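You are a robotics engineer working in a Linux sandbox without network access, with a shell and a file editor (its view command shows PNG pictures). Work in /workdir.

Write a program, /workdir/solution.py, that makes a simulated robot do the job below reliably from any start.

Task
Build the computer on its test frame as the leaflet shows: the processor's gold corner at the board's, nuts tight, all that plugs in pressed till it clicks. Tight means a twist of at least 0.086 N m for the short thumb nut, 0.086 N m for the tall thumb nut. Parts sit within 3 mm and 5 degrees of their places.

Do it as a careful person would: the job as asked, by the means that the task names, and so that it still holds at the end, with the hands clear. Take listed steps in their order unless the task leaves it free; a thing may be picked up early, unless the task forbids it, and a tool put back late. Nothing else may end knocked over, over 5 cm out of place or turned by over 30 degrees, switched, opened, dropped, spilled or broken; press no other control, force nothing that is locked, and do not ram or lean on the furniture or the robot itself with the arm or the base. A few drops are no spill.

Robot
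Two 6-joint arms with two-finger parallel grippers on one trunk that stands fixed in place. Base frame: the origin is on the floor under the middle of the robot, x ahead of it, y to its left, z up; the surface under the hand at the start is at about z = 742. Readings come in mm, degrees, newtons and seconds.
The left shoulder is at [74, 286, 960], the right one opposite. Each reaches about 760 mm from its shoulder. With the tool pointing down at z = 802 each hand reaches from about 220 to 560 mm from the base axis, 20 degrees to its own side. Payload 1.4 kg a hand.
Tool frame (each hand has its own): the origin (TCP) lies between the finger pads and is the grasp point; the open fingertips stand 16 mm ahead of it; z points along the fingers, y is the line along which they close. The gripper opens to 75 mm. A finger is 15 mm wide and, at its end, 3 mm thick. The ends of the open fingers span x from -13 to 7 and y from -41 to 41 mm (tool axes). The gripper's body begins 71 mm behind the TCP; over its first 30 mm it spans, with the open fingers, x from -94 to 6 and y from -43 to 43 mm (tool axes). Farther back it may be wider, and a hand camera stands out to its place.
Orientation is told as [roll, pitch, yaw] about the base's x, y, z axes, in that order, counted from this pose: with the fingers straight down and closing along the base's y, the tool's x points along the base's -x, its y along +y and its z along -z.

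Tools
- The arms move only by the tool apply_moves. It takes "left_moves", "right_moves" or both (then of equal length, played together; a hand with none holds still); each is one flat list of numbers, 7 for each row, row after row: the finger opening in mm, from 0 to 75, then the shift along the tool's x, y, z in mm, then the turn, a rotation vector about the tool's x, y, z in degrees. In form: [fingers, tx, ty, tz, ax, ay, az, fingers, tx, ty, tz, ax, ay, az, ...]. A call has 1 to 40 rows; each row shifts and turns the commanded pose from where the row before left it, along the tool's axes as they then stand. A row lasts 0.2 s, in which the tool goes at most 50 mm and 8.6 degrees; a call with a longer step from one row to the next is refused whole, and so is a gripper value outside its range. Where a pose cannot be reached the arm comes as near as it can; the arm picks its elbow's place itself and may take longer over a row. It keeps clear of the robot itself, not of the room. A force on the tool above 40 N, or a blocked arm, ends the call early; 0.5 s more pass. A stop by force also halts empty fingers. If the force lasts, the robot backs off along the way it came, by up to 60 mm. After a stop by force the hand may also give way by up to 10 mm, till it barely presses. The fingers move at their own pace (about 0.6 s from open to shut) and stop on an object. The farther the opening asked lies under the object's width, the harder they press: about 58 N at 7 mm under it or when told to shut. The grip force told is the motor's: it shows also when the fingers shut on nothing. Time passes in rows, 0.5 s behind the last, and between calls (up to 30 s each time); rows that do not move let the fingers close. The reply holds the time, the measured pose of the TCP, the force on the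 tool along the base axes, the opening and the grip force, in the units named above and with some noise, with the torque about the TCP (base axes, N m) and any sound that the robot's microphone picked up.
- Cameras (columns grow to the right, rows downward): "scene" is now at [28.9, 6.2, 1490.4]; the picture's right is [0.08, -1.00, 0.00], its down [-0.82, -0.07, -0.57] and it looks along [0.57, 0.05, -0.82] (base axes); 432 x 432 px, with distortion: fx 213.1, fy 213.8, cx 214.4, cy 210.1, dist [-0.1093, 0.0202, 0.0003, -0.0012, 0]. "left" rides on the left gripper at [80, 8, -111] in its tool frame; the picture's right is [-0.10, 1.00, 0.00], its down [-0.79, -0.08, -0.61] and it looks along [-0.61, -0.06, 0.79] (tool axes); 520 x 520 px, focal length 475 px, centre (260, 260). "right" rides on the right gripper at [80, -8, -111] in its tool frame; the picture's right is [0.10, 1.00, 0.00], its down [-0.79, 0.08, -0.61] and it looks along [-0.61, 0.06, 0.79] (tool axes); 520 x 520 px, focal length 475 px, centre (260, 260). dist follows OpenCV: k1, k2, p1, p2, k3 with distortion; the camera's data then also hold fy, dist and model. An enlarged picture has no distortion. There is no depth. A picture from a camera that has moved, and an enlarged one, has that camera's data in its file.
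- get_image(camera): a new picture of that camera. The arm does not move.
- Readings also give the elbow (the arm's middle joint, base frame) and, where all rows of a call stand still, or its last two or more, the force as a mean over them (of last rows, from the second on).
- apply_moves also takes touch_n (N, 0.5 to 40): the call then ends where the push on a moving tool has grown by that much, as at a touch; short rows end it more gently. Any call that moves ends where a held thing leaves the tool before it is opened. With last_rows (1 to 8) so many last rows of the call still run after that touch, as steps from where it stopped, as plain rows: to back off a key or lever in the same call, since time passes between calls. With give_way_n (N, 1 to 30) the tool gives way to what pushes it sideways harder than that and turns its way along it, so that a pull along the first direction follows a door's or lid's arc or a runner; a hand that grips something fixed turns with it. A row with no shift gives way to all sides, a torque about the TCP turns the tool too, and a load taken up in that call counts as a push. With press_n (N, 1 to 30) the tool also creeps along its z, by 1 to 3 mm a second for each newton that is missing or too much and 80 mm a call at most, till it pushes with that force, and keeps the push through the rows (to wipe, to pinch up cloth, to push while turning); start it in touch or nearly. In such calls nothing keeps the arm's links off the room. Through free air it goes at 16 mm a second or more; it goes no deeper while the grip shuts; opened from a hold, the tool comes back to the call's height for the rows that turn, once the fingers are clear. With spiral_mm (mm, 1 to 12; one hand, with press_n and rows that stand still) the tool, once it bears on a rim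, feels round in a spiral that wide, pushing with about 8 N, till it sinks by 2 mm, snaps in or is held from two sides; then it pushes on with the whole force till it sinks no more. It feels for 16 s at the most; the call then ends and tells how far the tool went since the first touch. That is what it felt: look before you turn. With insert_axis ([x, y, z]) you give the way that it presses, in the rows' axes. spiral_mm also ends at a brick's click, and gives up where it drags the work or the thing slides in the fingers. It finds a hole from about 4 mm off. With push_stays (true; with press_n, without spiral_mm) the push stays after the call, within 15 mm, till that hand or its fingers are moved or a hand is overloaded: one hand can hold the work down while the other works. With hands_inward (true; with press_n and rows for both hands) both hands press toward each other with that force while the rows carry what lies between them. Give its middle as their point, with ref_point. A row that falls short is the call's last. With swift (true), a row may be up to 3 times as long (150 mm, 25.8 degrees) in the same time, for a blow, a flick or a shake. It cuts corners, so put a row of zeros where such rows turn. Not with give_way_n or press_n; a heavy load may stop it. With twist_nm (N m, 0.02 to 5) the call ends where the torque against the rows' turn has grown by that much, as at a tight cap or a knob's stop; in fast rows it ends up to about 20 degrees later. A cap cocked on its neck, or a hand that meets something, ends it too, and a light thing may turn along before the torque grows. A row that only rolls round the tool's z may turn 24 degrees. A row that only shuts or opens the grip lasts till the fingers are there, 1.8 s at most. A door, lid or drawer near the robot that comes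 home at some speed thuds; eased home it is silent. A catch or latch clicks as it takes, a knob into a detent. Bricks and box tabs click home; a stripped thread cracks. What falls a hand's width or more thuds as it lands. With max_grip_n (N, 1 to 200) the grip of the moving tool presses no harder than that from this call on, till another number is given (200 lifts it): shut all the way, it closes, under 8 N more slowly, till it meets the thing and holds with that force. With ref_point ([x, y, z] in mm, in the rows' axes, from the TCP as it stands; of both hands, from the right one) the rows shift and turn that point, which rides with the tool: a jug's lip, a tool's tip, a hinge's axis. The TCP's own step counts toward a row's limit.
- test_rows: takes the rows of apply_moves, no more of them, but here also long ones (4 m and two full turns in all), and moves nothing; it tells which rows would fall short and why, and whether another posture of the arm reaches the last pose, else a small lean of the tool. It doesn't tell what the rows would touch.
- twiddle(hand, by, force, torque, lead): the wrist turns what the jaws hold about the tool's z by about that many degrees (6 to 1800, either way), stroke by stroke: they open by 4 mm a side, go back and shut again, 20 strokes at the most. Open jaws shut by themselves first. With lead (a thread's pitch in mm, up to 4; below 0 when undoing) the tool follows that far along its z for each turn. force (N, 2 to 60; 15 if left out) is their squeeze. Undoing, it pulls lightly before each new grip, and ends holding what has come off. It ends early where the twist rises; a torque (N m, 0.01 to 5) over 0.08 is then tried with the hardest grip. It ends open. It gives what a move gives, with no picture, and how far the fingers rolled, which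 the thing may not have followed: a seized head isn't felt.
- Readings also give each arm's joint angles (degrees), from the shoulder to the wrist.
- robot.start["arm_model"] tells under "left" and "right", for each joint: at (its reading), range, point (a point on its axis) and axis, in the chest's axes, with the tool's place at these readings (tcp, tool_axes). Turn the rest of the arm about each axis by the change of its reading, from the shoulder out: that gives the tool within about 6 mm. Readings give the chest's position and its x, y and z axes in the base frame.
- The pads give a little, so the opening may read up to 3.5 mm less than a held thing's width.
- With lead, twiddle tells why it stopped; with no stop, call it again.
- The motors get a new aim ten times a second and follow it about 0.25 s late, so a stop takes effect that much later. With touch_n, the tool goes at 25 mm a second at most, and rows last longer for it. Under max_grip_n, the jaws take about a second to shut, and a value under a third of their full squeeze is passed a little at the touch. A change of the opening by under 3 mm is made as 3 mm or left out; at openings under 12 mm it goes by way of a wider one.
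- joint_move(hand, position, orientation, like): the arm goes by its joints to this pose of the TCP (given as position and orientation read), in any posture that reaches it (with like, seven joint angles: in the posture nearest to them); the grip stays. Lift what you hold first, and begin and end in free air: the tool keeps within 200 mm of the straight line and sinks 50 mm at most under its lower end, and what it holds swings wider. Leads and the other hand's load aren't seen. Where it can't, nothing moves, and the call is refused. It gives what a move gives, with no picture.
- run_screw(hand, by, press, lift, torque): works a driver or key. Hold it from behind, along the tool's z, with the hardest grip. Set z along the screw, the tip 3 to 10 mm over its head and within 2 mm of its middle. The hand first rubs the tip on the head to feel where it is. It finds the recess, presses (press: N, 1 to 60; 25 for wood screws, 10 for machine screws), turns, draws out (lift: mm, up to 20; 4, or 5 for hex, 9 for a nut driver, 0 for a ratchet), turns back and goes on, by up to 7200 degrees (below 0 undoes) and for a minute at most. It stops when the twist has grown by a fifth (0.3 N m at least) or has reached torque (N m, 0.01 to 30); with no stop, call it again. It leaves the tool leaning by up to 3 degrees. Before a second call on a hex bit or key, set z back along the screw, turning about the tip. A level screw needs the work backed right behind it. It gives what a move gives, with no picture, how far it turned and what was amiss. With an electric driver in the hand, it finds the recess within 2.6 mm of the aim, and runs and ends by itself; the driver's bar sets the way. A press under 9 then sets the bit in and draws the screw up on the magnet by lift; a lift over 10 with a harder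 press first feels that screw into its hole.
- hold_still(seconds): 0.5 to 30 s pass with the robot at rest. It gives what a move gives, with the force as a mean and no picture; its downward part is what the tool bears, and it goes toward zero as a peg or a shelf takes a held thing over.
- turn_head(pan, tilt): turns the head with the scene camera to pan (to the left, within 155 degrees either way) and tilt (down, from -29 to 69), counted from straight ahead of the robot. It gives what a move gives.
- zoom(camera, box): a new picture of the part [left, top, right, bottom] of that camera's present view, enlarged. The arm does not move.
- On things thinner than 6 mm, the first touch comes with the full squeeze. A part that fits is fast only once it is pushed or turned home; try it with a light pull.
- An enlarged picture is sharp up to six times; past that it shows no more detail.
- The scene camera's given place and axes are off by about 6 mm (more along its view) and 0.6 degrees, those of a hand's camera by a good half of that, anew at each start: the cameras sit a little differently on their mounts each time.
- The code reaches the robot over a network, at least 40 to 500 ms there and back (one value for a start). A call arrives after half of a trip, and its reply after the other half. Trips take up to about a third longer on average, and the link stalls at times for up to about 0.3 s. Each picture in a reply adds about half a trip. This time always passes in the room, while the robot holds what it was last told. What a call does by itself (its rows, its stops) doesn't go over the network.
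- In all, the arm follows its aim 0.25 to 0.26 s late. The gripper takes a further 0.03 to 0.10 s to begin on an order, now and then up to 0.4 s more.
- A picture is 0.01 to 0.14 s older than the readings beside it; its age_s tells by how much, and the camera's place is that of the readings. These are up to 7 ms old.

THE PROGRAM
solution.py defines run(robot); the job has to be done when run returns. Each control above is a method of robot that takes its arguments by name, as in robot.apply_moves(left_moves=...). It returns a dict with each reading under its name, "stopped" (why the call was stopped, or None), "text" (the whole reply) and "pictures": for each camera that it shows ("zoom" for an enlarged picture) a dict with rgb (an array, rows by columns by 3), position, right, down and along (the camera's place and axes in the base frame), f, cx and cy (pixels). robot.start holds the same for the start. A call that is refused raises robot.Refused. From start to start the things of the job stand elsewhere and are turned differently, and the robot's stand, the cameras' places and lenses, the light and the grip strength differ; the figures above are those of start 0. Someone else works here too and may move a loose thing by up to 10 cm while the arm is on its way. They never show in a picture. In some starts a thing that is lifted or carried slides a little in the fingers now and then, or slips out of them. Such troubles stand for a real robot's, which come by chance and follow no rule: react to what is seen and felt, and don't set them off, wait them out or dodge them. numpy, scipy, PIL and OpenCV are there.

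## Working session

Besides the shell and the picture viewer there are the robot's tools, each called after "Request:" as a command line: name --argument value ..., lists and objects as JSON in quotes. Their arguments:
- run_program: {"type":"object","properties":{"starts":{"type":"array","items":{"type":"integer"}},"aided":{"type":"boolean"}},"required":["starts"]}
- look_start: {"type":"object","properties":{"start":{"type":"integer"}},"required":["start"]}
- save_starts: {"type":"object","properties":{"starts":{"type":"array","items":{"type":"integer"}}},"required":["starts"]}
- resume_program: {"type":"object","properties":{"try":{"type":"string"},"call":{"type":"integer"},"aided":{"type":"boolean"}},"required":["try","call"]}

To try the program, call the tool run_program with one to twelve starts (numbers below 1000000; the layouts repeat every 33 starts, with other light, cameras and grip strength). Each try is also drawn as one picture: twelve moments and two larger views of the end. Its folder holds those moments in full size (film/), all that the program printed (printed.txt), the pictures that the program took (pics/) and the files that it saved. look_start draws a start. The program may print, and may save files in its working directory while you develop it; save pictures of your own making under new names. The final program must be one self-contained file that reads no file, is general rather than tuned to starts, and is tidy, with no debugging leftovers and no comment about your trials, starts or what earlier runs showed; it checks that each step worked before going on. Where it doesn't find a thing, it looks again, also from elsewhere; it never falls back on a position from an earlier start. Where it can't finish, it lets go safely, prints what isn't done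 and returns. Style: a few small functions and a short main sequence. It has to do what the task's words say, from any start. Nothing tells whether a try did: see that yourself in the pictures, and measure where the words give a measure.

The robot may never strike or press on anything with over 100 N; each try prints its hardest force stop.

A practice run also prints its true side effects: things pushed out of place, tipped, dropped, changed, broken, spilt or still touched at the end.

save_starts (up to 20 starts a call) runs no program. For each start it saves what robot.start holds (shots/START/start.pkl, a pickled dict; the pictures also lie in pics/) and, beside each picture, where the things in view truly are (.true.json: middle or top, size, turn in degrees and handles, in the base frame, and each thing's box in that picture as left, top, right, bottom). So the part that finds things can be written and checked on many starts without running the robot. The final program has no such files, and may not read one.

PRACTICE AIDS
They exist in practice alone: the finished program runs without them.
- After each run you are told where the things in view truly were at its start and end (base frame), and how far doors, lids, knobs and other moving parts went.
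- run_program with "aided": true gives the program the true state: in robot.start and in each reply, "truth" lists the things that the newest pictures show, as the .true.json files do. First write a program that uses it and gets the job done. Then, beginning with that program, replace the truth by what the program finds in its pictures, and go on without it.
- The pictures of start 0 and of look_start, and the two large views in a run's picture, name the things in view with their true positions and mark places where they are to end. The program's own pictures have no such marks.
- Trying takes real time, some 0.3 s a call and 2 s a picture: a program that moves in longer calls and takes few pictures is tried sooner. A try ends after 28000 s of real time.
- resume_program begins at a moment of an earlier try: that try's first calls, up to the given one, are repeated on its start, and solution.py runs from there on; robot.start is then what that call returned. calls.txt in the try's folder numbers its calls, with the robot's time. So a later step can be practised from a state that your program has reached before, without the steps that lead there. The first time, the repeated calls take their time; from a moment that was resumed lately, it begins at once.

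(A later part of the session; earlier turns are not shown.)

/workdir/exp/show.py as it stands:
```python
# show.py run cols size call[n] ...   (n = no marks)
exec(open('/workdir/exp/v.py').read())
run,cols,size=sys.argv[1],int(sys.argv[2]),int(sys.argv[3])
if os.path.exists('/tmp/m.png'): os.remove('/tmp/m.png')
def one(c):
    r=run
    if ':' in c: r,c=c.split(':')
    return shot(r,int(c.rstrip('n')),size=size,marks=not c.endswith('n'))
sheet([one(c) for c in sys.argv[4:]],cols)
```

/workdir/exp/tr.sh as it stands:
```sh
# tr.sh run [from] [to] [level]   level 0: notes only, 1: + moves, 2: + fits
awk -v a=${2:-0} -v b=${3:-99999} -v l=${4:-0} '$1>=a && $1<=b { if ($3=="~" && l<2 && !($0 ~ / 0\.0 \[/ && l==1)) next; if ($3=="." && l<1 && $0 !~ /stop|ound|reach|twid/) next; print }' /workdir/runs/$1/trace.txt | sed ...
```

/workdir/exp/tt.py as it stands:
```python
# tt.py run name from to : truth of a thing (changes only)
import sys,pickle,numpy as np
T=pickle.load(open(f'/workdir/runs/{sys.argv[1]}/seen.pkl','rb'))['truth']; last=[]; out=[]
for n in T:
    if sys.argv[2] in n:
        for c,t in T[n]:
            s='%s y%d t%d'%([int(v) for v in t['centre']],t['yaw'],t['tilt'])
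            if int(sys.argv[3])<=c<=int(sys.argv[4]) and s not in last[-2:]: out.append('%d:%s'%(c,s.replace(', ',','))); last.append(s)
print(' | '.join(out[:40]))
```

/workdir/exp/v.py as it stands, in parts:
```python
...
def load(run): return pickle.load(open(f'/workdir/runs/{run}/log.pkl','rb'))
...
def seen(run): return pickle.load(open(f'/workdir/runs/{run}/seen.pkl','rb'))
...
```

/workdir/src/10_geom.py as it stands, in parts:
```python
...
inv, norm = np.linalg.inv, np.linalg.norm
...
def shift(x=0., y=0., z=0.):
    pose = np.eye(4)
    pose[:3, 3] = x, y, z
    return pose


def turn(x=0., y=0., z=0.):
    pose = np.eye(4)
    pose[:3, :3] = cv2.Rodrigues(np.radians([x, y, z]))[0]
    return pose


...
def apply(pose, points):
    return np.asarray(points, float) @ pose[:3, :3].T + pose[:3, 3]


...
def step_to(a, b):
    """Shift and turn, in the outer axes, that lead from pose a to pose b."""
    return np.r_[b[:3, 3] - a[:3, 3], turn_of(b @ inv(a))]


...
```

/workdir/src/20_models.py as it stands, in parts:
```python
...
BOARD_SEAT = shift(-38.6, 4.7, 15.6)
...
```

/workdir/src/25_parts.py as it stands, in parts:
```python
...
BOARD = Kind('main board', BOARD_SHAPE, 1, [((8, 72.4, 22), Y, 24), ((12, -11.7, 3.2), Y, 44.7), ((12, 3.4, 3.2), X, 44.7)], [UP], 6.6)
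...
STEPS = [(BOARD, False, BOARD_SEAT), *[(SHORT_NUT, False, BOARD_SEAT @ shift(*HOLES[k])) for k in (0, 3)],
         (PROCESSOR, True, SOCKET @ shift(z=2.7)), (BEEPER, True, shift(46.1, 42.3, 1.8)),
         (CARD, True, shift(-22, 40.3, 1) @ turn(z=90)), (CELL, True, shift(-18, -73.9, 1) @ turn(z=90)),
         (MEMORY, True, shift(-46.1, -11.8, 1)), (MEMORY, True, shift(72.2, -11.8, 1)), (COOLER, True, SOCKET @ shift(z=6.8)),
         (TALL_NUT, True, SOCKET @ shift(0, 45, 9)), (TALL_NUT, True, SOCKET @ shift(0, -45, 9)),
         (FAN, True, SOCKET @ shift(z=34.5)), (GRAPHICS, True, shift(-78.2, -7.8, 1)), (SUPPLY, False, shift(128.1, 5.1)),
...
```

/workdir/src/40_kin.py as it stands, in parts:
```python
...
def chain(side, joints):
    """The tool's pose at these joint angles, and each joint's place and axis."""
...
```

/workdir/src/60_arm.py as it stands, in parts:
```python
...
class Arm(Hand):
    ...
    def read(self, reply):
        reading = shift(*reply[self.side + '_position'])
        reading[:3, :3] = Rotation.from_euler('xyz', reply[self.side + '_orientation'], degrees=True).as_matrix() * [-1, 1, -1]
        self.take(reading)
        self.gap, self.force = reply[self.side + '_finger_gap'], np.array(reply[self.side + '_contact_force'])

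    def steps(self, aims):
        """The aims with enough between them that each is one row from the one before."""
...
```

```bash
cd /workdir && W=150 bash exp/tr.sh 021_start0 84 135 1 | head -70
```

```text
84 t140 seated [0 -0.4 -1 0.1 0.1 -0]
84 t140 STEP 1 short thumb nut
84 t140 STATE 1
85 t149  l n30 p[149.7 521.4 1000.7] F[1 1.6 1.2] g56.0
86 t157  r n35 p[269.4 254.3 816.3] F[0.5 2.5 -0.5] g74.6
89 t166  r n38 p[281.3 252.9 812.2] F[-3.3 -6.2 -0.4] g74.6
91 t166 way [('left', (16), array([13.4, 0 , 24.3]), 35)] 4.61 [499.1 147 764.8]
92 t177  r n40 p[269.7 -513.8 979] F[2.5 -2.5 0.4] g74.6
93 t180  r n9 p[150.5 -520.5 1002] F[0.7 -0.3 0.2] g74.6
94 t183  l n15 p[287.7 294.2 808.3] F[-1.5 0.2 2] g27.2
97 t185  l n2 p[288.6 295 786.4] F[-2.1 -0.6 1.6] g27.2
99 t186  l n2 p[288.2 294.2 771.3] F[-0.5 0.1 1.7] g27.2
101 t187  l n1 p[289 294 770.1] F[-3.6 -0.8 2.7] g27.2
101 t187 grasp off [0.5 -0.4 0.6 -0.1 -0.1 -0.2]
102 t188  l n1 p[289.3 294.2 770.1] F[1.8 0 0.9] g13.8
103 t190  l n4 p[290.8 294.7 814.8] F[1 0.6 -4] g13.8
103 t190 sag [-1.6 -0.5 0.2 -0.2 0.2 -0.1] [-13.8 -13.5 30 -4.6 5.4 1.9]
104 t197  l n34 p[493.1 161.8 815.5] F[-1.5 0.2 0.6] g13.8
105 t197 watcher 2.57 [-270.4 -142.3 234.2]
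106 t205  r n31 p[336.5 52.8 936] F[-1.6 -2 1] g74.6
109 t205 off [-3.7 -3.8 25.4 -0.3 -0.4 0.2]
110 t208  l n1 p[495.9 158.7 801.7] F[-4.6 0.1 0.8] g13.8
112 t208 off [0 0 11.9 -0.1 0.1 0.2]
113 t211  l n6 p[495.8 159.8 792.6] F[4.8 0.2 0.5] g13.8
113 t211 pecked [-0.9 0 2.8 0.3 0.4 -0]
114 t211 ~ 114 left tray 0.0 [0 0 0 0 0 0] 0.2s
115 t211 off [-0.9 -0.1 3.1 0.2 0.3 -0.1]
116 t214  l n4 p[496 159.3 793.6] F[1.2 -0.5 0.5] g13.8
117 t215  l n1 p[496.1 159.8 793.5] F[0 0.2 -0.4] g25.6
118 t216  l n4 p[497.2 159.8 845.2] F[1.1 -0.6 -3.5] g25.6
120 t216 seated [-0.1 0 3.1 -0.2 0.1 -0.2]
120 t216 tighten 3.29 left 25
121 t225  r n33 p[147.5 -519.7 998.8] F[0.3 0.2 -1.1] g74.6
122 t233  l n35 p[500.8 145.6 825.1] F[-2.5 1.1 0.1] g25.6
124 t234  l n2 p[498.5 146 807.5] F[5.9 -1.7 0.2] g25.6
126 t235  l n1 p[498.2 147.4 792.7] F[-0.9 0.4 0.5] g25.6
127 t236  l n1 p[497.8 146.3 793.8] F[-0.6 0.7 -2.3] g25.6
128 t237  l n1 p[498.3 145.9 793.5] F[2.9 -1.4 -0.8] g25.6
129 t238  l n1 p[499.2 147.2 793.6] F[6.2 -3 -0.3] g14.1
130 t252  l n34 p[499.3 145.2 794] F[6.4 -3.4 0.9] g13.8
130 t252 stroke 24 [-0.2 -1.2 -0.2]
131 t253  l n1 p[499 148.6 793.2] F[-9 2.6 0.1] g26.9
132 t260  l n30 p[500.1 146.3 794.5] F[11.2 -1.5 -2.1] g26.9
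133 t261  l n1 p[498.8 146 793.1] F[-0.2 0.6 0.6] g13.8
134 t273  l n32 p[499.2 145.2 793.1] F[-5.2 1.7 -0.5] g13.8
134 t273 stroke 24 [-0.3 -1.2 -1.2]
135 t274  l n1 p[500.4 146 793] F[-2.8 1.1 0.1] g26.9
```

```bash
cd /workdir && W=130 bash exp/tr.sh 021_start0 310 402 0; python exp/tt.py 021_start0 "short" 300 430; echo; W=130 bash exp/tr.sh 021_start9 140 195 0;  python exp/tt.py 021_start9 "short" 130 200
```

```text
316 t741 stroke 24 [0.5 -1.3 -0.8]
323 t764 stroke 24 [0.7 -0.6 -2.3]
331 t789 stroke 24 [1.2 -0.2 -2.2]
338 t813 stroke 24 [1.4 0.2 -3.3]
344 t825 TROUBLE the fingers missed the short thumb nut
347 t828 tighten 1.47 left 25
354 t846 stroke 24 [1.4 -0.3 -0.1]
359 t868 stroke 24 [1 -0.6 0.3]
363 t891 stroke 24 [-0.3 -1.5 -0.1]
368 t913 stroke 24 [1.2 -0.6 0.5]
374 t936 stroke 24 [0.4 -1.4 -0.3]
378 t959 stroke 24 [0.2 -2.3 0]
385 t974  l n35 p[352.5 22.5 793.3] F[1.7 -1.4 0.9] g13.8 stopped in row 5 (left hand): the torque grew by the amount asked; the c
385 t974 stroke 3 [0.9 1 -0.9]
392 t982 stroke 6 [8 4.4 4.9]
399 t990  l n6 p[348.5 27 801.6] F[-0.9 -0.3 -0.4] g0.0 stopped in row 2 (left hand): the held thing left the tool; the commanded 
399 t990 TROUBLE stopped in row 2 (left hand): the held thing left the tool; the commanded pose is now the measured one
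402 t994 tighten 1.47 left 25
300:[347,20,778] y72 t0 | 302:[347,20,778] y-95 t0 | 308:[347,20,778] y-96 t0 | 309:[347,20,777] y85 t0 | 315:[347,20,777] y84 t0 | 316:[347,20,777] y-94 t0 | 317:[347,20,777] y-95 t0 | 323:[347,20,777] y85 t0 | 325:[347,20,777] y86 t0 | 330:[347,20,777] y83 t0 | 331:[347,20,776] y-94 t0 | 333:[347,20,776] y-92 t0 | 337:[347,20,776] y-95 t0 | 338:[347,20,776] y85 t0 | 340:[347,20,776] y89 t0 | 344:[347,20,776] y59 t0 | 345:[347,20,776] y84 t0 | 346:[347,20,776] y83 t0 | 354:[347,20,776] y-95 t0 | 359:[347,20,775] y85 t0 | 363:[347,20,775] y-95 t0 | 374:[347,20,774] y-95 t0 | 378:[347,20,774] y85 t0 | 385:[347,20,774] y63 t0 | 392:[347,20,774] y55 t0 | 411:[347,20,774] y53 t0 | 418:[347,20,774] y44 t0 | 425:[347,20,774] y41 t0

140 t244 pecked [1.4 -1.7 3.1 -0.3 -0.6 -0]
142 t244 off [2.8 0.2 6.1 0.1 -0.5 -0.3]
143 t247 pecked [-2 0.6 5.5 0.1 0.3 0.2]
145 t247 off [-1.5 0.4 6.4 -0.4 -1.2 0.1]
146 t251 pecked [-0.1 2.5 6.1 0.3 0.2 0]
148 t251 off [-3.1 -0.7 5.4 -0.2 -0.6 0.2]
153 t256 seated [-4.6 -1.2 6.7 0.1 -0.6 0.2]
153 t256 tighten 4.25 left 9
162 t279 TROUBLE the fingers missed the short thumb nut
165 t282 tighten 4.02 left 9
173 t289 TROUBLE the fingers missed the short thumb nut
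176 t293 tighten 4.02 left 9
183 t299 TROUBLE the fingers missed the short thumb nut
186 t302 tighten 4.02 left 9
192 t308 TROUBLE the fingers missed the short thumb nut
192 t308 FAILED 1 the fingers missed the short thumb nut
195 t311 STEP 2 short thumb nut
195 t311 STATE 2
130:[379,358,755] y-100 t90 | 130:[506,146,799] y63 t0 | 132:[506,145,797] y63 t0 | 136:[506,148,786] y63 t0 | 137:[506,148,787] y63 t0 | 139:[510,145,785] y63 t0 | 140:[510,143,781] y63 t1 | 143:[511,148,781] y63 t2 | 146:[510,149,781] y63 t1 | 149:[510,149,781] y64 t1 | 150:[501,195,755] y51 t75 | 156:[379,358,755] y-100 t90
```

```bash
cd /workdir && W=130 bash exp/tr.sh 021_start7 385 440 1 | cut -c1-110; python exp/tt.py 021_start7 "short" 300 440; W=130 bash exp/tr.sh 021_start0 1140 1160 1
```

```text
385 t940  l n1 p[311.3 9.5 791.7] F[0.1 0.5 -1.5] g27.0
386 t941  l n1 p[307.4 12.8 791.3] F[0.6 -0.4 0] g14.0
387 t950  l n31 p[308.3 13.2 791.6] F[-1.1 1 0.1] g14.0
387 t950 stroke 24 [1.2 -0.6 -2.2]
388 t951  l n1 p[311 8.8 790.6] F[1.3 -1.9 -1] g27.0
389 t959  l n37 p[312.5 10.5 789.7] F[2.6 -0.9 -3.5] g27.0
390 t960  l n1 p[312.1 10.1 789.9] F[1.3 -0.9 -0.3] g27.0
391 t960  l n1 p[312.1 10.2 789.9] F[1 -0.8 -0.3] g27.0
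392 t962  l n1 p[312.7 11.4 790] F[-4.7 3.4 0.4] g27.0
393 t963  l n1 p[307.8 13.5 789.3] F[-2.5 2.6 -0.3] g14.2
394 t972  l n31 p[307.9 12.6 789.4] F[1.8 -4.3 -0.7] g14.2
394 t972 stroke 24 [0.8 -1.2 -4.4]
395 t973  l n1 p[310.4 9.8 788.7] F[-0.1 -1 -0.8] g27.2
396 t981  l n37 p[322.9 16.8 790.3] F[3.3 0.5 0.9] g27.2
398 t983  l n2 p[323.7 17.7 790.2] F[6.8 -1.4 0.7] g27.2
399 t984  l n2 p[323.8 17.9 790] F[4 0.7 0.6] g27.0
400 t985  l n2 p[323.8 17.9 790] F[4.4 0.8 -0.1] g27.0
401 t987  l n1 p[319 21.7 789.7] F[2 3.5 0.6] g0.0
401 t987 TROUBLE the fingers missed the short thumb nut
402 t988  l n1 p[324.2 17.9 790] F[3.6 3.5 0.2] g15.0
403 t989  l n3 p[331.9 11.5 824.5] F[-2.5 1.8 -3] g15.0
404 t990  r n1 p[148.5 -517.4 1004.6] F[0.2 0.4 0.9] g37.5
404 t990 tighten 1.45 left 25
405 t992  l n7 p[306.7 11.4 825.3] F[1.9 -1.7 -0.2] g27.0
407 t994  l n2 p[306.1 13.4 808.6] F[3.4 -1.8 0.1] g27.0
409 t996  l n1 p[307.1 14.4 794.2] F[0 -0.2 3.2] g27.0
410 t997  l n1 p[307.1 14 792.4] F[-0.6 -0.8 -0.2] g14.5
411 t999  l n40 p[306.8 13.2 792.5] F[1.2 -0.3 -1] g14.2 stopped in row 4 (left hand): the torque grew by the 
411 t999 stroke 2 [-0.1 -0.5 -1.3]
412 t1000  l n1 p[306.4 13 792.3] F[1.3 -0.5 -0.8] g27.2
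413 t1001  l n4 p[298.4 21.8 799.1] F[5.9 -5.3 -1.9] g27.2
414 t1002  l n1 p[298.8 22.5 798.3] F[-3.5 2.7 0.2] g27.2
415 t1003  l n1 p[298.6 21.7 798.5] F[0.4 0.5 0.9] g27.2
416 t1004  l n1 p[298.6 21.8 798.4] F[-1.1 1.7 0.5] g27.2
417 t1006  l n1 p[300.2 20.7 798.8] F[-0.9 1.3 0.1] g0.0
417 t1006 TROUBLE the fingers missed the short thumb nut
418 t1007  l n1 p[299.4 20.9 798.8] F[-1 1.6 0.9] g15.0
419 t1008  l n3 p[291.3 29.5 841.4] F[-1.1 0.6 -3.4] g15.0
420 t1009  r n1 p[148.5 -517.4 1004.6] F[0.6 0.6 0.6] g49.5
420 t1009 tighten 1.45 left 25
421 t1011  l n7 p[305 15.3 822.2] F[-6.5 5.5 1.8] g27.0
423 t1013  l n2 p[306.5 13.2 809.8] F[-1 0 1.1] g27.0
425 t1014  l n2 p[306.1 13.1 793.8] F[-3.4 3.8 3] g27.0
426 t1016  l n1 p[306.6 13.4 794] F[0.1 0.4 1.5] g14.5
427 t1018  l n27 p[307.8 13.9 793.9] F[2.8 -2.9 0] g13.8 stopped in row 4 (left hand): the torque grew by the 
427 t1018 stroke 1 [0.9 0.2 0.1]
428 t1020  l n1 p[307.4 13.9 793.7] F[0.1 -0.1 0.3] g26.8
429 t1021  l n3 p[309 13.7 794] F[5.3 -7.1 -3.1] g26.8
430 t1022  l n1 p[307.6 13.5 793.9] F[-4.6 3.6 0.3] g26.8
431 t1024  l n1 p[307.5 14 793.9] F[-1.8 0.9 0.8] g14.5
432 t1026  l n6 p[308.4 13.4 793.3] F[-0.4 0.5 0.7] g14.0
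432 t1026 stroke 6 [1.5 -0.4 -0.5]
433 t1026  l n1 p[307.6 13.4 793.7] F[-1.6 2.5 0.6] g27.0
434 t1029  l n8 p[309.1 14.6 795.1] F[2.1 -2.9 -0.9] g27.0
435 t1030  l n1 p[308 13.7 794.8] F[-0.5 -0.2 0.3] g27.0
436 t1031  l n1 p[307 13.5 794.2] F[2.3 -3.8 0.7] g14.2
437 t1032  l n6 p[307.1 13.5 794.3] F[2.9 -2.9 -0.3] g14.2 stopped in row 2 (left hand): the torque grew by th
437 t1032 stroke 0 [0.2 -0.3 0.5]
438 t1033  l n1 p[307.2 13.9 794.2] F[0.8 -1.1 -0.6] g27.2
439 t1034  l n1 p[307.2 14.3 794.5] F[1.3 -2.2 -1.8] g27.2
440 t1036  l n3 p[307.9 15.2 835.1] F[0 -0.3 -1.7] g27.2
440 t1036 STEP 3 processor
440 t1036 STATE 3
440 t1036 way [('left', (37), array([0 , 0 , 18.8]), 0)] 2.55 [371.9 47.6 766]
300:[302,4,801] y-22 t0 | 302:[300,7,786] y-22 t1 | 305:[300,10,778] y-22 t0 | 320:[300,10,778] y-21 t0 | 321:[300,10,778] y167 t0 | 325:[300,10,777] y-13 t0 | 328:[300,10,777] y-14 t0 | 329:[300,10,777] y167 t0 | 335:[300,10,777] y166 t0 | 336:[300,10,777] y-13 t0 | 343:[300,10,777] y-14 t0 | 344:[300,10,776] y167 t0 | 350:[300,10,776] y166 t0 | 351:[300,10,776] y-13 t0 | 357:[300,10,776] y-14 t0 | 358:[300,10,776] y167 t0 | 364:[300,10,776] y166 t0 | 365:[300,10,775] y-12 t0 | 366:[300,10,775] y-13 t0 | 372:[300,10,775] y-14 t0 | 373:[300,10,775] y167 t0 | 374:[300,10,775] y169 t0 | 375:[300,10,775] y170 t0 | 379:[300,10,775] y166 t0 | 380:[300,10,775] y-13 t0 | 381:[300,10,775] y-12 t0 | 382:[300,10,775] y-10 t0 | 386:[300,10,775] y-14 t0 | 387:[300,10,774] y167 t0 | 389:[300,10,774] y172 t0 | 393:[300,10,774] y168 t0 | 394:[300,10,774] y-12 t0 | 401:[300,10,774] y-13 t0 | 411:[300,10,774] y-31 t0 | 412:[300,10,774] y-32 t0 | 432:[300,10,774] y-58 t0 | 437:[300,10,774] y-59 t0
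1140 t2177  l n10 p[467.4 62.3 825.2] F[5 -1.5 -0.4] g26.9
1142 t2178  l n1 p[467 63.3 824.3] F[2.6 -1.5 -0.7] g26.9
1143 t2179  l n1 p[467 63.2 824.3] F[3 -0.4 -0.6] g26.9
1144 t2180  l n1 p[467 63.2 824.3] F[3.2 -0.3 0.1] g26.9
1145 t2181  l n1 p[462.4 63 824.3] F[-0.5 1.4 -0.2] g15.0
1146 t2185  l n10 p[467 61.8 824.6] F[1 -1.1 -0.1] g13.8
1146 t2185 stroke 8 [5.1 3.9 0.2]
1147 t2186  l n1 p[467.7 60.9 824.7] F[-1 1 0.2] g26.9
1148 t2188  l n10 p[467.4 63 824.6] F[-7.6 3.7 -0.3] g26.9
1149 t2189  l n1 p[466.9 62.2 824.7] F[1.1 0.5 -1] g26.9
1150 t2190  l n1 p[466.9 62.2 824.7] F[1.4 0.7 -2] g26.9
1151 t2191  l n1 p[466.9 62.2 824.8] F[0.8 0 -0.1] g26.9
1152 t2192  l n1 p[462.9 64.6 824.7] F[-4.5 1.9 0.6] g13.8
1153 t2195  l n10 p[473.4 63.6 825.5] F[0.6 -0.5 0.1] g0.0 stopped in row 10 (left hand): the held thing left the tool; the comman
1153 t2195 TROUBLE stopped in row 10 (left hand): the held thing left the tool; the commanded pose is now the measured one
1154 t2197  l n1 p[473.3 64 825.5] F[-2.2 1.3 -1.1] g15.0
1155 t2198  l n3 p[468.9 65.3 861.3] F[-9.8 4.1 -1.9] g15.0
1156 t2199  r n1 p[149 -520 1001.6] F[0.9 -0.2 -0.1] g74.6
1156 t2199 tighten 4.59 left 9
1157 t2202  l n16 p[460.6 55.9 854.6] F[-7.1 4.2 0.1] g26.9
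1159 t2204  l n2 p[463.2 58 841.5] F[1.2 -0.7 1.2] g26.9
```

```bash
cd /workdir && cat > /tmp/a.py <<'E'
exec(open('/workdir/exp/v.py').read())
np.set_printoptions(precision=1)
for run in ('021_start4','021_start9'):
  for i in range(0,20):
    f=f'runs/{run}/state_{i}.pkl'
    if not os.path.exists(f): break
    st=pickle.load(open(f,'rb')); out=[]
    for t in st['things']:
        if 'bias' in t: out.append(step_to(chain(t['side'],t['joints'])[0],chain(t['side'],t['aim'])[0]))
    print(i,st['calls'],*out)
E
python /tmp/a.py
```

```text
0 73 [ 2.5 -1.8  3.9 -0.4 -0.5 -0.1] [ 1.3  1.5  3.2  0.3 -0.6  0.1]
1 102 [ 2.   0.6  4.4 -0.1 -0.4  0.1] [-1.3  0.3 -2.9  0.1  0.2  0.5]
2 255 [ 1.8 -2.6  6.1 -0.  -0.3  0. ] [ 2.2  1.1 -2.3  0.  -0.1  0.2]
3 368 [ 2.1 -0.7  3.7 -0.1 -0.6 -1. ] [ 0.4  1.3 -1.9  0.  -0.1 -0.2]
4 395 [ 1.9 -0.9  4.  -0.4 -0.5 -1.2] [ 1.8  0.5 -2.5  0.3  0.2  0.1]
5 464 [ 3.5  0.2 -0.5 -0.3  0.  -1.2] [ 3.7  1.1  1.9  0.2 -0.4 -0. ]
6 503 [ 2.5 -0.8  4.6 -0.5 -0.3 -1.1] [ 2.4  2.3 -2.3  0.2  0.2  0.2]
7 545 [ 2.  -0.   3.9 -0.4 -0.5 -0.8] [ 2.1  1.8 -1.4  0.1  0.1  0.1]
8 581 [ 4.7 -0.6 -1.2 -0.4 -0.2 -1. ] [ 3.7  1.4  3.   0.1 -0.6 -0.1]
9 617 [ 1.9 -0.3 -0.8 -0.3 -0.1 -1.2] [ 2.3  0.1  2.8  0.4 -0.2 -0. ]
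10 772 [ 3.2 -0.6 -1.3 -0.2  0.  -1.2] [ 4.9 -0.7  3.8  0.3 -0.7 -0.2]
11 1082 [-0.  -0.3  0.4  0.4  0.4 -0.6] [ 1.3  0.2 -3.9  0.   0.1 -0.3]
12 1210 [ 2.1 -0.8  3.9 -0.5 -0.6 -0.4] [ 1.5  0.7 -4.3  0.3  0.2 -0.5]
13 1253 [ 1.5 -0.6 -1.3 -0.2  0.  -0.5] [ 7.2 -0.4  1.7  0.5 -0.2 -0.6]
14 1290 [ 1.8  0.3 -0.7 -0.2 -0.1 -0.2] [ 9.1 -2.3  3.8  0.5 -0.5 -0.8]
15 1543 [-2.6 -0.6  0.9 -0.3  0.2  0.3] [-2.2  1.3 -1.1  0.1  0.5 -0.6]
16 1582 [-2.3 -2.4 -1.   0.   0.  -0.6] [ 4.2 -1.1  0.8  0.3 -0.1 -0.5]
17 1620 [-1.1 -1.2 -2.6 -0.3 -0.  -0.9] [ 2.8 -1.1 -0.1  0.2  0.2 -0.6]
0 66 [ 1.5 -0.3  4.4 -0.2 -0.2  0.1] [ 0.2  2.2  4.3  0.6 -0.2  0.1]
1 96 [ 0.9 -2.1  5.4 -0.3 -0.4 -0.2] [ 2.   2.3 -1.9  0.2 -0.2  0.1]
2 195 [ 1.1  0.3  4.3 -0.1 -0.3  0.2] [ 0.  -1.2  3.2 -0.2  0.1  0.2]
3 329 [ 1.  -2.4  5.2 -0.6 -0.4 -0.1] [ 0.5 -1.6  1.   0.1  0.1  0.2]
4 517 [-1.2  1.6 -0.9 -0.1 -0.1 -0.2] [ 1.9 -0.9 -1.2 -0.1 -0.   0.5]
5 573 [-2.  -1.7 -1.5 -0.3 -0.5 -0.9] [-1.6  1.8  5.4  0.5 -0.  -0.2]
6 611 [-2.6 -1.7  6.  -0.3 -0.6 -0.5] [-0.6 -1.3  0.4  0.3  0.1  0.2]
7 648 [-2.8 -2.2  3.9 -0.7 -0.5 -0.7] [-1.6 -1.2  1.   0.4 -0.1 -0.1]
8 685 [-2.3  0.7 -0.9 -0.3 -0.4 -0.5] [-1.9  0.2  7.1  0.6 -0.1  0. ]
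9 720 [-1.9  0.2  0.5 -0.1 -0.2 -0.6] [-0.  -0.8  5.1  0.5 -0.5  0.2]
10 939 [-0.7 -0.5  2.6  0.2 -0.3 -0.3] [ 0.4 -0.7  2.   0.1  0.1  0.4]
11 1275 [ 0.2  0.3  2.  -0.2 -0.5  0.1] [-1.4  0.3  3.2  0.3  0.2  0.1]
12 1473 [ 2.   0.4  5.4 -0.1 -0.3  0.3] [-0.5  0.7  4.3  0.1  0.1  0.2]
13 1509 [ 0.4 -2.6 -1.2 -0.3  0.1 -0.2] [-2.1  2.9  9.3  0.4 -0.3  0.1]
14 1546 [ 1.  -0.4  1.7 -0.3 -0.1 -0.3] [-2.9  1.2 14.2  0.9 -0.8 -0.3]
15 1777 [-2.  -0.3  0.6 -0.2  0.2  0.5] [-4.5  2.2  4.4  0.3 -0.2 -0.1]
16 1932 [-3.  -3.3  1.9  0.5 -0.2 -0.1] [-3.   2.2 -1.8 -0.1 -0.2 -0.1]
17 1970 [-4.  -1.6 -0.4  0.1 -0.5 -0.9] [ 1.6 -0.1 -0.2  0.2 -0.4 -0.5]
18 2002 [-3.   0.   2.2 -0.2 -0.9 -0.4] [-1.7  2.5 -0.8  0.1 -0.3 -0.2]
19 2085 [-2.5  0.7  5.5 -0.2 -1.  -0.5] [-1.   0.1 -2.5  0.2  0.1  0.2]
```

```bash
cd /workdir && cat > exp/pk.py <<'E'
# pk.py run [steps..]: for each insert, estimated offsets (before peck / after) and true offsets from the seat
exec(open('/workdir/exp/v.py').read())
import re
run=sys.argv[1]; S=seen(run); T=S['truth']; want=[int(a) for a in sys.argv[2:]]
def tpose(name,call):
    ts=[(abs(c-call),t) for c,t in T[name]]; t=min(ts,key=lambda x:x[0])[1]; return t
step=None; out=[]
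for l in open(f'/workdir/runs/{run}/trace.txt'):
    w=l.split()
    if len(w)<3: continue
    if w[2]=='STEP':
        step=int(w[3]); kind,onb,seat=STEPS[step]
        if not want or step in want: out.append(f'\n{step} {kind.name[:8]}:')
    if step is None or want and step not in want: continue
    if w[2] in('off','seated'):
        c=int(w[0]); v=np.array(re.search(r'\[(.*?)\]',l).group(1).split(),float)
        nm={'coin cell':'clock cell'}.get(kind.name,kind.name); ts=[t for cc,t in T.get(nm,[]) if c-2<=cc<=c]
        if onb or step in(1,2):
            b=tpose('main board',c); P=shift(*b['centre'])@turn(z=b['yaw'])@shift(*-BOARD.middle); G=P@(seat if onb else inv(BOARD_SEAT)@seat)
        else:
            b=tpose('main board',c+400 if step==0 else c); P=shift(*b['centre'])@turn(z=b['yaw'])@shift(*-BOARD.middle)@inv(BOARD_SEAT); G=P@seat
        e=min(((np.array(t['centre'])-apply(G,kind.middle))@P[:3,:3] for t in ts),key=norm,default=None)
        f=lambda v:','.join('%.1f'%x for x in v[:3])
        out.append(f"{'S' if w[2]=='seated' else ''}{c}({f(v)}|{f(e) if e is not None else ''})")
    if w[2]=='pecked': out.append('*')
    if 'snap' in l: out.append('SNAP')
print(' '.join(out))
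E
python exp/pk.py 021_start4; python -c "
import pickle
T=pickle.load(open('runs/021_start4/seen.pkl','rb'))['truth']
print(T.keys()); print(T['main board'][-1]); print(T['beeper'][-1] if 'beeper' in T else '')"
```

```text
0 main boa: 91(5.2,-1.4,27.6|3.9,-1.3,29.0) 94(1.1,0.2,11.5|1.0,-0.1,13.0) * 97(-0.0,-0.8,0.1|-0.1,-1.0,1.0) S102(-0.0,-0.4,-0.8|0.0,0.0,0.0) 
1 short th: 140(3.1,-4.1,21.6|4.0,-4.8,22.5) 143(-3.0,-1.7,11.7|-1.8,-2.3,13.5) * 147(-0.5,-1.1,2.5|0.4,0.5,4.5) S152(-0.1,-0.1,3.3|0.4,0.5,4.5) 
2 short th: 277(0.9,-0.9,25.7|1.2,-1.3,27.5) 280(-0.4,0.5,11.3|-0.7,-0.2,12.5) * 283(0.5,0.5,3.5|0.3,-0.3,4.5) S288(0.4,0.2,3.0|0.3,-0.3,4.5) 
3 processo: 383(1.4,1.1,21.4|1.1,0.5,21.8) 386(2.4,-0.7,8.3|3.0,-0.7,8.8) * 390(0.3,-0.7,0.8|-0.0,-0.4,0.8) S395(0.4,-0.6,0.8|-0.1,-1.4,0.8) 
4 beeper: 430(0.7,-2.0,24.3|) 433(-1.4,-0.5,9.4|) * 436(-2.3,2.1,6.7|) * 439(-2.0,2.0,6.4|) * 442(-2.5,1.7,6.5|) 445(0.2,-0.6,9.2|) * 448(-2.0,1.5,6.5|) * 451(-1.0,-0.3,6.3|) * 454(0.1,-0.1,1.3|) SNAP 459(-0.1,-0.0,0.4|) S464(0.1,0.0,0.0|) 
5 wireless: 483(2.3,-2.3,27.2|) 486(0.8,0.3,10.9|) * 489(-0.1,-0.1,4.7|) * 492(0.1,0.1,4.3|) SNAP 498(0.9,-0.1,-0.6|) S503(0.1,-0.2,0.9|) 
6 coin cel: 521(6.1,1.9,24.8|) 524(-10.3,0.1,12.6|) * 528(10.6,0.4,5.6|) * 531(-1.9,-0.3,-0.7|) 540(-1.6,-0.4,-1.9|) S545(-1.8,-0.2,-1.1|) 
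7 memory m: 563(0.8,-2.5,23.3|0.7,-2.3,24.0) 566(-1.1,-0.5,9.1|-1.2,-1.1,10.0) * 569(0.4,-0.7,-0.1|-0.1,-0.2,1.0) SNAP 576(-0.1,0.2,-1.7|-0.1,-0.2,0.0) S581(-3.1,1.1,-0.7|-0.1,-0.2,0.0) 
8 memory m: 598(-5.8,-4.1,26.4|-6.3,-4.0,27.0) 601(-1.9,0.3,10.4|-2.0,-0.4,12.0) * 605(0.2,-0.7,-0.2|-0.1,-1.5,1.0) SNAP 612(0.1,-1.1,-1.9|-0.0,-0.5,0.0) S617(0.4,-0.4,-1.6|-0.0,-0.5,0.0) 
9 finned c: 752(1.0,-3.5,23.7|0.7,-3.5,23.5) 755(-0.2,-0.9,14.5|-0.1,-1.4,14.5) * 758(1.0,-1.0,2.3|0.9,-1.5,2.5) 767(-0.5,-1.0,1.7|0.9,-1.5,1.5) S772(0.5,-1.0,1.2|0.9,-1.5,1.5) 
10 tall thu: 794(1.5,2.2,28.5|1.1,1.7,29.5) 797(-0.5,-0.2,8.9|-0.2,-1.2,10.5) * 800(-0.1,0.0,4.7|-0.1,-0.2,6.5) S805(0.2,-0.0,5.6|-0.1,-0.2,6.5) 
11 tall thu: 1107(4.1,2.0,28.5|4.2,1.1,29.5) 1110(0.5,0.9,12.8|0.1,0.4,13.5) * 1114(0.1,-0.0,5.8|0.1,-0.6,6.5) * 1117(0.0,0.0,5.8|0.1,-0.6,6.5) * 1120(0.1,-0.0,5.9|0.1,-0.6,6.5) 1123(0.4,-0.2,6.5|0.1,-0.6,6.5) * 1128(-0.3,0.0,5.7|0.1,-0.6,6.5) S1133(0.3,-0.3,5.7|0.1,-0.6,6.5) 
12 cooler f: 1232(3.9,-4.6,23.8|) 1235(0.9,-0.4,11.0|) * 1238(-0.2,0.0,6.8|) * 1241(1.6,-0.8,1.5|) SNAP 1248(1.6,-0.6,0.6|) S1253(2.2,-0.7,0.5|) 
13 graphics: 1270(-1.2,-6.3,20.9|-1.6,-6.3,17.0) 1273(-1.7,-0.9,11.5|-1.1,-1.3,8.0) * 1276(4.6,-0.8,-0.9|3.8,-1.8,-5.0) 1285(4.5,-1.1,-0.9|3.8,-1.8,-5.0) S1290(4.1,0.2,-0.4|-30.3,-1.8,-42.0) 
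14 power su: 
15 solid st: 1562(0.6,0.6,47.8|-0.6,-0.4,51.1) 1565(-0.6,0.4,30.3|-1.6,-0.3,33.1) * 1568(-3.1,3.0,23.1|-2.6,-0.2,27.1) 1577(-4.9,4.6,23.5|-5.2,4.1,27.1) S1582(-4.9,4.8,24.1|59.5,-1.6,-27.9) 
16 solid st: 1599(-1.6,0.7,46.0|-1.9,-0.4,48.1) 1602(0.0,-1.4,31.0|-0.1,-2.5,33.1) * 1606(-2.3,0.1,24.8|-2.0,-1.4,27.1) * 1609(-0.4,-0.2,22.0|-0.0,-1.5,24.1) SNAP 1615(-1.0,0.9,0.1|0.1,-0.5,2.1) S1620(-0.4,0.7,-1.3|0.1,-0.5,2.1) 
17 boot sti: 1636(-1.7,2.7,31.5|) 1639(-1.3,1.6,14.9|) * 1642(0.0,0.4,6.5|)
dict_keys(['test frame', 'main board', 'processor', 'finned cooler', 'power supply', 'short thumb nut', 'tall thumb nut', 'memory module', 'solid state drive', 'aerial', 'graphics card'])
(1649, {'name': 'main board', 'centre': [441.0, 62.0, 779.0], 'size': [170.0, 170.0, 35.0], 'yaw': -85.0, 'tilt': 0, 'foot_top_z': [762.0, 797.0]})
```

```bash
cd /workdir && python exp/pk.py 021_start7 5 6;  python exp/pk.py 021_start0 4 6 18; python exp/pk.py 021_start9 6 18; python exp/show.py 021_start4 4 340 520 521 523 524 527 528 530 531 021_start7:715 021_start7:716 021_start7:741 021_start7:742
```

```text
5 wireless: 706(-2.7,-0.8,26.2|) 708(-1.2,-1.0,11.7|) * 711(-0.4,-1.3,2.7|) 719(0.8,-0.8,-0.8|) S723(0.5,-0.5,1.8|) 
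6 coin cel: 738(0.7,-0.1,25.2|0.7,1.2,25.5) 740(-1.7,-1.0,10.8|) * 743(1.3,-0.0,5.4|) * 745(2.3,-0.2,8.2|) * 747(2.0,-0.1,8.6|) 749(1.7,-0.1,11.4|) * 754(1.7,-0.1,9.0|) * 756(1.6,-0.2,9.0|) * 758(1.5,-0.2,9.2|) 760(1.2,-0.3,10.0|) * 762(1.5,-0.3,9.3|) * 764(1.6,-0.4,9.6|) * 766(1.4,-0.4,9.8|) 768(1.5,-0.4,10.3|) * 770(1.4,-0.5,9.9|) * 772(1.4,-0.5,9.7|) * 774(1.3,-0.5,9.6|)

4 beeper: 529(-1.3,-2.1,23.9|) 532(0.1,-0.6,10.4|) * 535(-2.3,0.4,6.0|) * 538(0.4,0.3,6.0|) * 541(0.7,1.5,6.0|) 544(-2.1,2.3,9.3|) * 548(0.9,1.3,5.8|) * 551(-1.7,-1.6,5.9|) * 554(-1.8,0.6,5.9|) 557(3.2,-0.3,8.5|) * 562(-0.6,1.7,5.9|) * 565(1.2,-0.5,5.8|) * 568(0.2,0.9,5.8|) 571(0.9,0.8,7.6|) * 574(-1.3,0.4,4.7|) * 577(2.0,0.0,4.6|) * 580(0.2,0.3,4.6|) 624(-0.7,2.0,28.1|) 627(-0.4,1.0,11.3|) * 631(-0.4,0.2,6.2|) * 634(-0.3,-0.6,6.1|) * 637(-1.0,0.2,6.2|) 640(-0.5,-0.8,7.6|) * 643(1.2,0.8,5.9|) * 646(-0.8,0.1,6.1|) * 649(0.2,-0.3,6.5|) 652(-1.1,-1.3,6.0|) * 656(-1.1,0.7,6.0|) * 659(-0.8,0.2,5.9|) * 662(0.3,2.6,6.4|) 665(-1.7,-0.3,7.8|) * 668(0.0,-1.1,7.1|) * 671(5.6,0.9,0.4|) 680(5.7,1.0,0.4|) S685(5.7,1.2,0.6|) 
6 coin cel: 729(-2.5,2.2,27.6|-2.5,2.6,27.5) 731(-2.1,-0.6,11.6|-2.6,-0.4,11.5) SNAP * 734(2.5,-0.5,1.3|0.4,0.5,-0.5) 742(2.3,-0.5,0.9|0.4,0.5,-0.5) S746(1.4,-0.1,1.6|0.4,0.5,-0.5) 
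18 aerial: 1894(-9.2,4.6,18.0|-6.2,2.6,23.8) 1897(4.3,2.0,12.6|1.7,0.3,14.8) * 1901(0.1,1.9,5.8|-2.4,-0.6,8.8) * 1904(-1.6,1.3,5.9|-2.4,-0.6,8.8) * 1907(2.4,0.7,5.3|-2.4,-1.6,8.8) 1910(2.8,-1.0,6.7|0.6,-2.7,9.8) * 1914(0.4,1.8,5.2|-2.4,-0.6,8.8) * 1917(-1.0,1.8,5.9|-3.4,-0.5,8.8) * 1920(-0.1,0.5,5.3|-3.4,-2.5,8.8) 1923(0.2,-1.0,6.4|-3.4,-2.5,8.8) * 1926(-2.0,1.6,5.2|-4.4,-1.5,8.8) * 1929(0.7,-5.7,0.1|-4.6,-7.5,1.8)

6 coin cel: 631(-0.1,5.1,28.0|-1.0,4.9,28.5) 634(-1.1,-0.5,8.6|-2.0,-0.1,9.5) * 637(1.7,-0.3,3.8|1.0,-0.1,4.5) SNAP 643(0.9,0.1,-1.2|-0.0,-0.1,-0.5) S648(0.7,-0.1,-1.1|-0.0,-0.1,-0.5) 
18 aerial: 2068(0.2,1.8,26.3|1.4,4.6,25.8) 2071(-1.1,-1.6,10.1|0.4,0.6,8.8) * 2074(0.6,-0.7,1.5|0.4,-0.4,2.8) SNAP 2080(0.5,0.4,-0.3|0.4,-0.4,1.8) S2085(0.9,-0.0,1.4|1.4,0.6,1.8)
```

View /tmp/m.png

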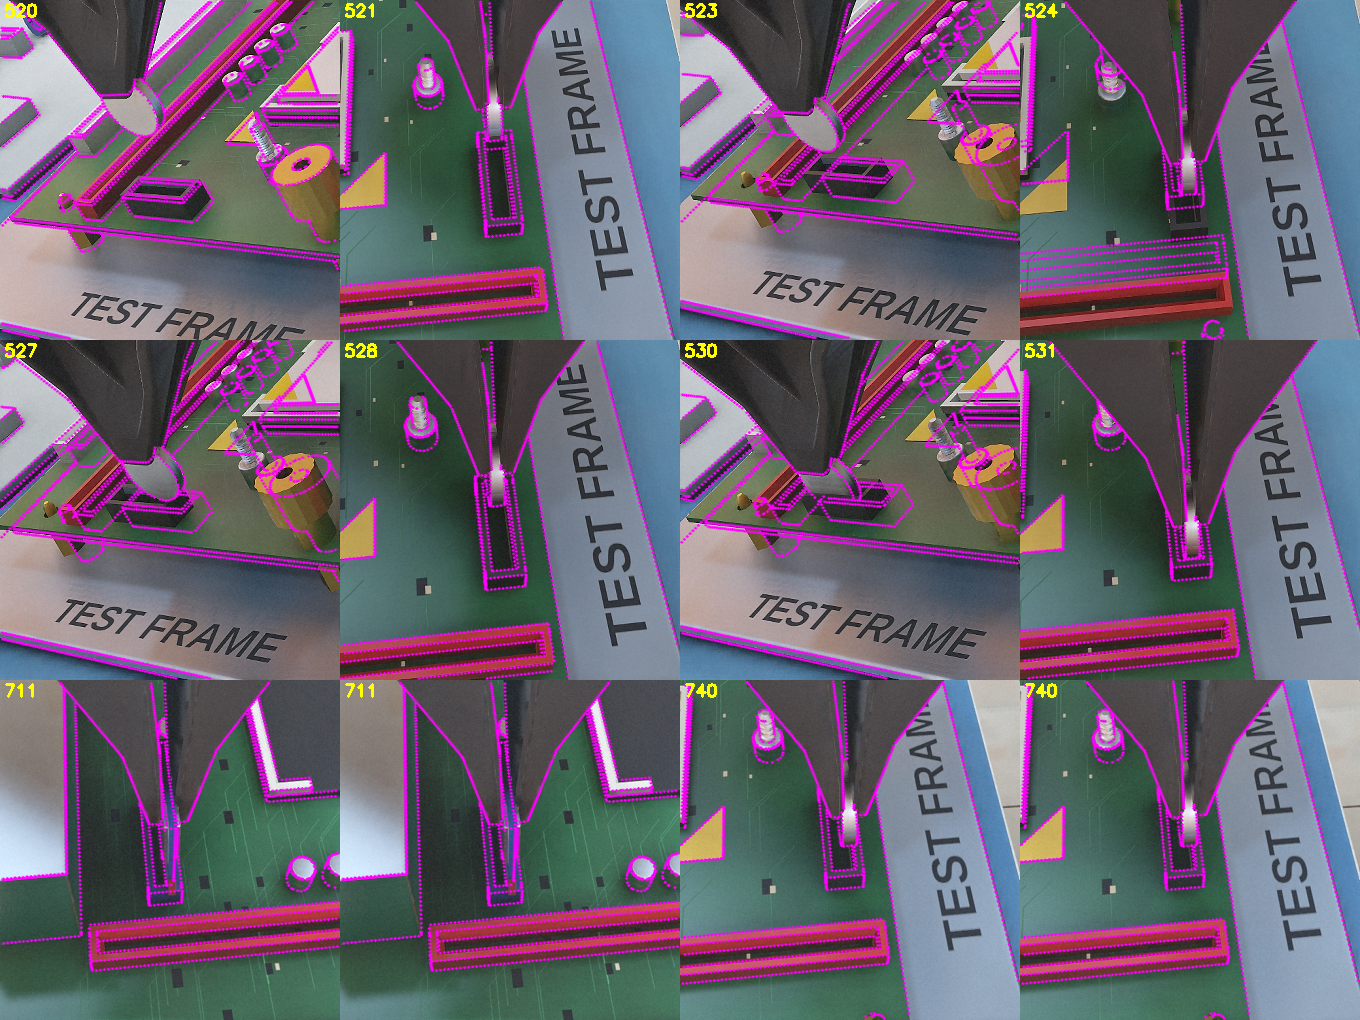

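```bash
cd /workdir && W=130 bash exp/tr.sh 021_start4 514 545 2 | grep -v "None"; for s in 0 4 7 9; do awk '$3=="~" && $5=="main"{print $7}' runs/021_start$s/trace.txt | grep -v None | sort -n | awk '{a[NR]=$1} END{printf "board support n=%d: ",NR; for(p=0.02;p<1;p+=0.08) printf "%s ",a[int(p*NR)+1]; print ""}'; grep -c watcher runs/021_start$s/trace.txt; done
```

```text
514 t1108  l n4 p[457.9 362.1 822.9] F[2.9 1.4 -1.4] g1.9
514 t1108 sag [-0.2 0 -0.3 -0.1 0.1 -0.3] [18.1 -3.8 27.1 -1.7 -5 0]
515 t1117  l n40 p[380.7 94.2 820.7] F[6.4 -4.8 -0.5] g1.9
516 t1118  l n6 p[367.5 66.9 818.1] F[0.3 -1.2 1] g1.9
517 t1118 ~ 517 main board 0.61 [-0.8 -0.8 -0.5 0.1 0 -0.1] 0.4s
517 t1118 ~ 517 frame 0.64 [0.1 -0.1 -0.1 -0.1 -0.1 -0] 0.2s
517 t1118 watcher 2.91 [-160.7 -305 162]
518 t1125  r n20 p[262.5 -120 896.9] F[2.5 -0.3 -0.4] g74.9
519 t1125 ~ 519 main board 0.58 [-1.4 0.9 -0.3 0 0.1 0.2] 0.1s
519 t1125 ~ 519 frame 0.57 [0.2 0.2 0 0 0 0] 0.1s
519 t1125 ~ 519 left tray 0.49 [-0.2 0 -0.1 0 0 0] 0.1s
520 t1125 ~ 520 main board 0.64 [-0.1 -0.1 0.1 0 0 -0] 0.1s
520 t1125 ~ 520 frame 0.43 [0.1 -0.5 -0.6 0 -0.1 -0.1] 0.2s
520 t1125 ~ 520 left tray 0.57 [0.3 1.4 0.2 0.1 0.1 -0] 0.1s
520 t1125 ~ 520 coin cell 0.56 [0.6 -1.4 -1 -0.6 -0.1 0.4] 0.1s
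521 t1125 ~ 521 main board 0.43 [0.8 1.5 0 0 -0.1 0.1] 0.5s
521 t1125 ~ 521 frame 0.77 [0.2 0.1 0 0 -0.1 0.1] 0.0s
521 t1125 ~ 521 coin cell 0.49 [0 -0.2 0.1 -0.2 -0.1 -0] 0.0s
521 t1125 off [6.1 1.9 24.8 -0.2 -1.3 0.4]
522 t1128  l n1 p[365.3 74 806.2] F[0.5 -0.5 1.5] g1.9
523 t1128 ~ 523 main board 0.58 [-0.2 0 0.9 -0.2 -0.1 -0] 0.1s
523 t1128 ~ 523 frame 0.37 [2.4 -3.7 -2.9 -0.3 -0.4 -0.5] 0.2s
523 t1128 ~ 523 left tray 0.53 [-1.6 3.6 3 0.4 0.3 0.2] 0.2s
523 t1128 ~ 523 coin cell 0.63 [0.1 0 0.5 0 0 0.1] 0.1s
524 t1128 ~ 524 main board 0.0 [0 0 0 0 0 0] 0.5s
524 t1128 ~ 524 frame 0.53 [0.5 0.3 -0.2 0.1 0 0.3] 0.1s
524 t1128 ~ 524 coin cell 0.61 [0 0 0 0 -0.1 -0] 0.0s
524 t1128 off [-10.3 0.1 12.6 0.1 0.5 0.2]
525 t1130  l n1 p[364.7 64.5 802.8] F[-2.7 3 -0.2] g1.9
526 t1132  l n6 p[367.4 63.8 799.7] F[-0.5 -0.9 3.6] g1.9
526 t1132 pecked [0.6 1.3 5.6 0.1 -0.2 0.2]
527 t1132 ~ 527 main board 0.56 [-1.2 7.6 1.2 -0.3 0.1 -0.1] 0.4s
527 t1132 ~ 527 frame 0.49 [2.5 -3.6 -3.7 -0.5 0 -0.5] 0.2s
527 t1132 ~ 527 left tray 0.47 [3 5.1 6.2 0.4 -0.8 -0.1] 0.1s
527 t1132 ~ 527 coin cell 0.57 [-0.1 -1.6 0 -0.1 0 0.3] 0.1s
528 t1132 ~ 528 main board 0.41 [1 10.2 0.2 -0.1 -0.2 0.8] 0.4s
528 t1132 ~ 528 frame 0.71 [0.1 0.1 0 0.1 0 0] 0.0s
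528 t1132 ~ 528 coin cell 0.52 [0 0 0 0 0 -0] 0.0s
528 t1132 off [10.6 0.4 5.6 -0.1 0 0]
529 t1136  l n6 p[365.2 73.5 793.6] F[1 -1.5 1] g1.9
529 t1136 pecked [-2.1 -0.3 -0.1 0 0.4 -0]
530 t1136 ~ 530 main board 0.43 [-0.5 0.1 0.7 0 0 -0.6] 0.6s
530 t1136 ~ 530 frame 0.57 [0.7 -6.1 -1.7 -0.1 0 -0.1] 0.2s
530 t1136 ~ 530 left tray 0.52 [-1.1 1.6 2.4 0.7 0.3 -0] 0.1s
530 t1136 ~ 530 coin cell 0.0 [0 0 0 0 0 0] 0.2s
531 t1136 ~ 531 main board 0.48 [-1.1 7.4 0.3 -0.1 0 -0.6] 0.7s
531 t1136 ~ 531 frame 0.67 [-0.1 0 0 0.1 0 0] 0.1s
531 t1136 ~ 531 coin cell 0.45 [0 0.2 0 0.4 0 0] 0.3s
531 t1136 off [-1.9 -0.3 -0.7 0 0.9 0]
532 t1139  l n4 p[365.7 72.2 792.4] F[1.7 -2.5 3.1] g1.9
532 t1139 pressed 5 [-1.1 -0.2 -1.4 -0.1 0.5 -0.1] [1.7 -2.5 3.1]
533 t1140  l n4 p[365.2 72 791.6] F[1.2 -1.1 8.1] g1.9
533 t1140 pressed 10 [-0.7 -0.8 -2.2 -0.1 0.2 -0.1] [1.2 -1.1 8.1]
534 t1142  l n4 p[364.7 71.7 790.5] F[0.1 -0.6 13] g1.9
534 t1142 pressed 15 [-0.5 -1.3 -3.4 -0.2 0.3 -0.1] [0.1 -0.6 13]
535 t1143  l n4 p[364.5 71.5 789.6] F[2.9 -2.1 17.2] g1.9
535 t1143 pressed 20 [-0.3 -1.7 -4.2 -0.5 0.1 -0.1] [2.9 -2.1 17.2]
536 t1145  l n4 p[364.8 72.4 788.7] F[-3.4 1.2 21.4] g1.9
536 t1145 pressed 25 [-1.1 -1.3 -5.1 -0.5 0.1 -0.1] [-3.4 1.2 21.4]
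537 t1146  l n4 p[362.2 72.6 787] F[2.5 -1.1 26.3] g1.9
537 t1146 pressed 30 [-1.7 -4.2 -6.8 -1.1 0.4 -0.2] [2.5 -1.1 26.3]
538 t1148  l n4 p[366 72.9 793] F[3.1 -3.6 1.9] g1.9
539 t1148 ~ 539 main board 0.53 [-1.3 -0.7 2.7 -0.3 0.3 0.3] 0.3s
539 t1148 ~ 539 frame 0.0 [0 0 0 0 0 0] 0.2s
539 t1148 ~ 539 left tray 0.46 [0.2 0.1 0 0 0 0] 0.0s
539 t1148 ~ 539 coin cell 0.51 [0 1.1 -0.8 1.3 -0.3 0.1] 0.1s
540 t1148 ~ 540 main board 0.48 [0 -0.6 0 -0.1 -0.1 0] 0.3s
540 t1148 ~ 540 frame 0.62 [0 0.1 0 0 0 0] 0.0s
540 t1148 ~ 540 coin cell 0.45 [-0.2 -0.7 0.4 -0.1 0.3 -0.2] 0.2s
540 t1148 off [-1.6 -0.4 -1.9 -0.2 1.3 -0.2]
541 t1150  l n4 p[365.2 75.4 793.6] F[-1.8 2.1 0.6] g1.9
542 t1151  l n1 p[365.6 75 793.6] F[0.5 0.4 0.7] g15.0
543 t1153  l n4 p[367.1 76.1 843.8] F[1.2 -0.9 -1.6] g15.0
544 t1153 ~ 544 main board 0.62 [-0.1 -0.4 0.2 0 0.1 0] 0.1s
544 t1153 ~ 544 frame 0.0 [0 0 0 0 0 0] 0.2s
544 t1153 ~ 544 left tray 0.52 [0 -0.7 -0.2 0 0 -0.1] 0.0s
544 t1153 ~ 544 coin cell 0.59 [0.1 0 0.1 0.1 -0.2 0.1] 0.1s
545 t1153 ~ 545 main board 0.43 [0.4 1.1 0.5 0.1 -0.1 0.1] 0.5s
545 t1153 ~ 545 frame 0.75 [0.1 0 0 0 0 0.1] 0.1s
545 t1153 ~ 545 coin cell 0.56 [0 0 0 -0.1 0.3 -0.2] 0.1s
545 t1153 seated [-1.8 -0.2 -1.1 -0.1 1.2 -0.4]
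545 t1153 STEP 7 memory module
545 t1153 STATE 7
545 t1153 way [('right', (5.9), array([0 , -8.2, 42.1]), 30)] 1.7 [425.2 106.6 764.5]
board support n=353: 0.0 0.35 0.39 0.41 0.43 0.44 0.46 0.48 0.5 0.52 0.55 0.6 0.66 
16
board support n=288: 0.0 0.37 0.41 0.44 0.47 0.49 0.52 0.54 0.55 0.57 0.6 0.63 0.67 
17
board support n=125: 0.0 0.4 0.43 0.45 0.47 0.48 0.49 0.52 0.53 0.56 0.58 0.62 0.67 
4
board support n=367: 0.36 0.42 0.45 0.47 0.49 0.5 0.52 0.54 0.55 0.57 0.6 0.63 0.69 
14
```

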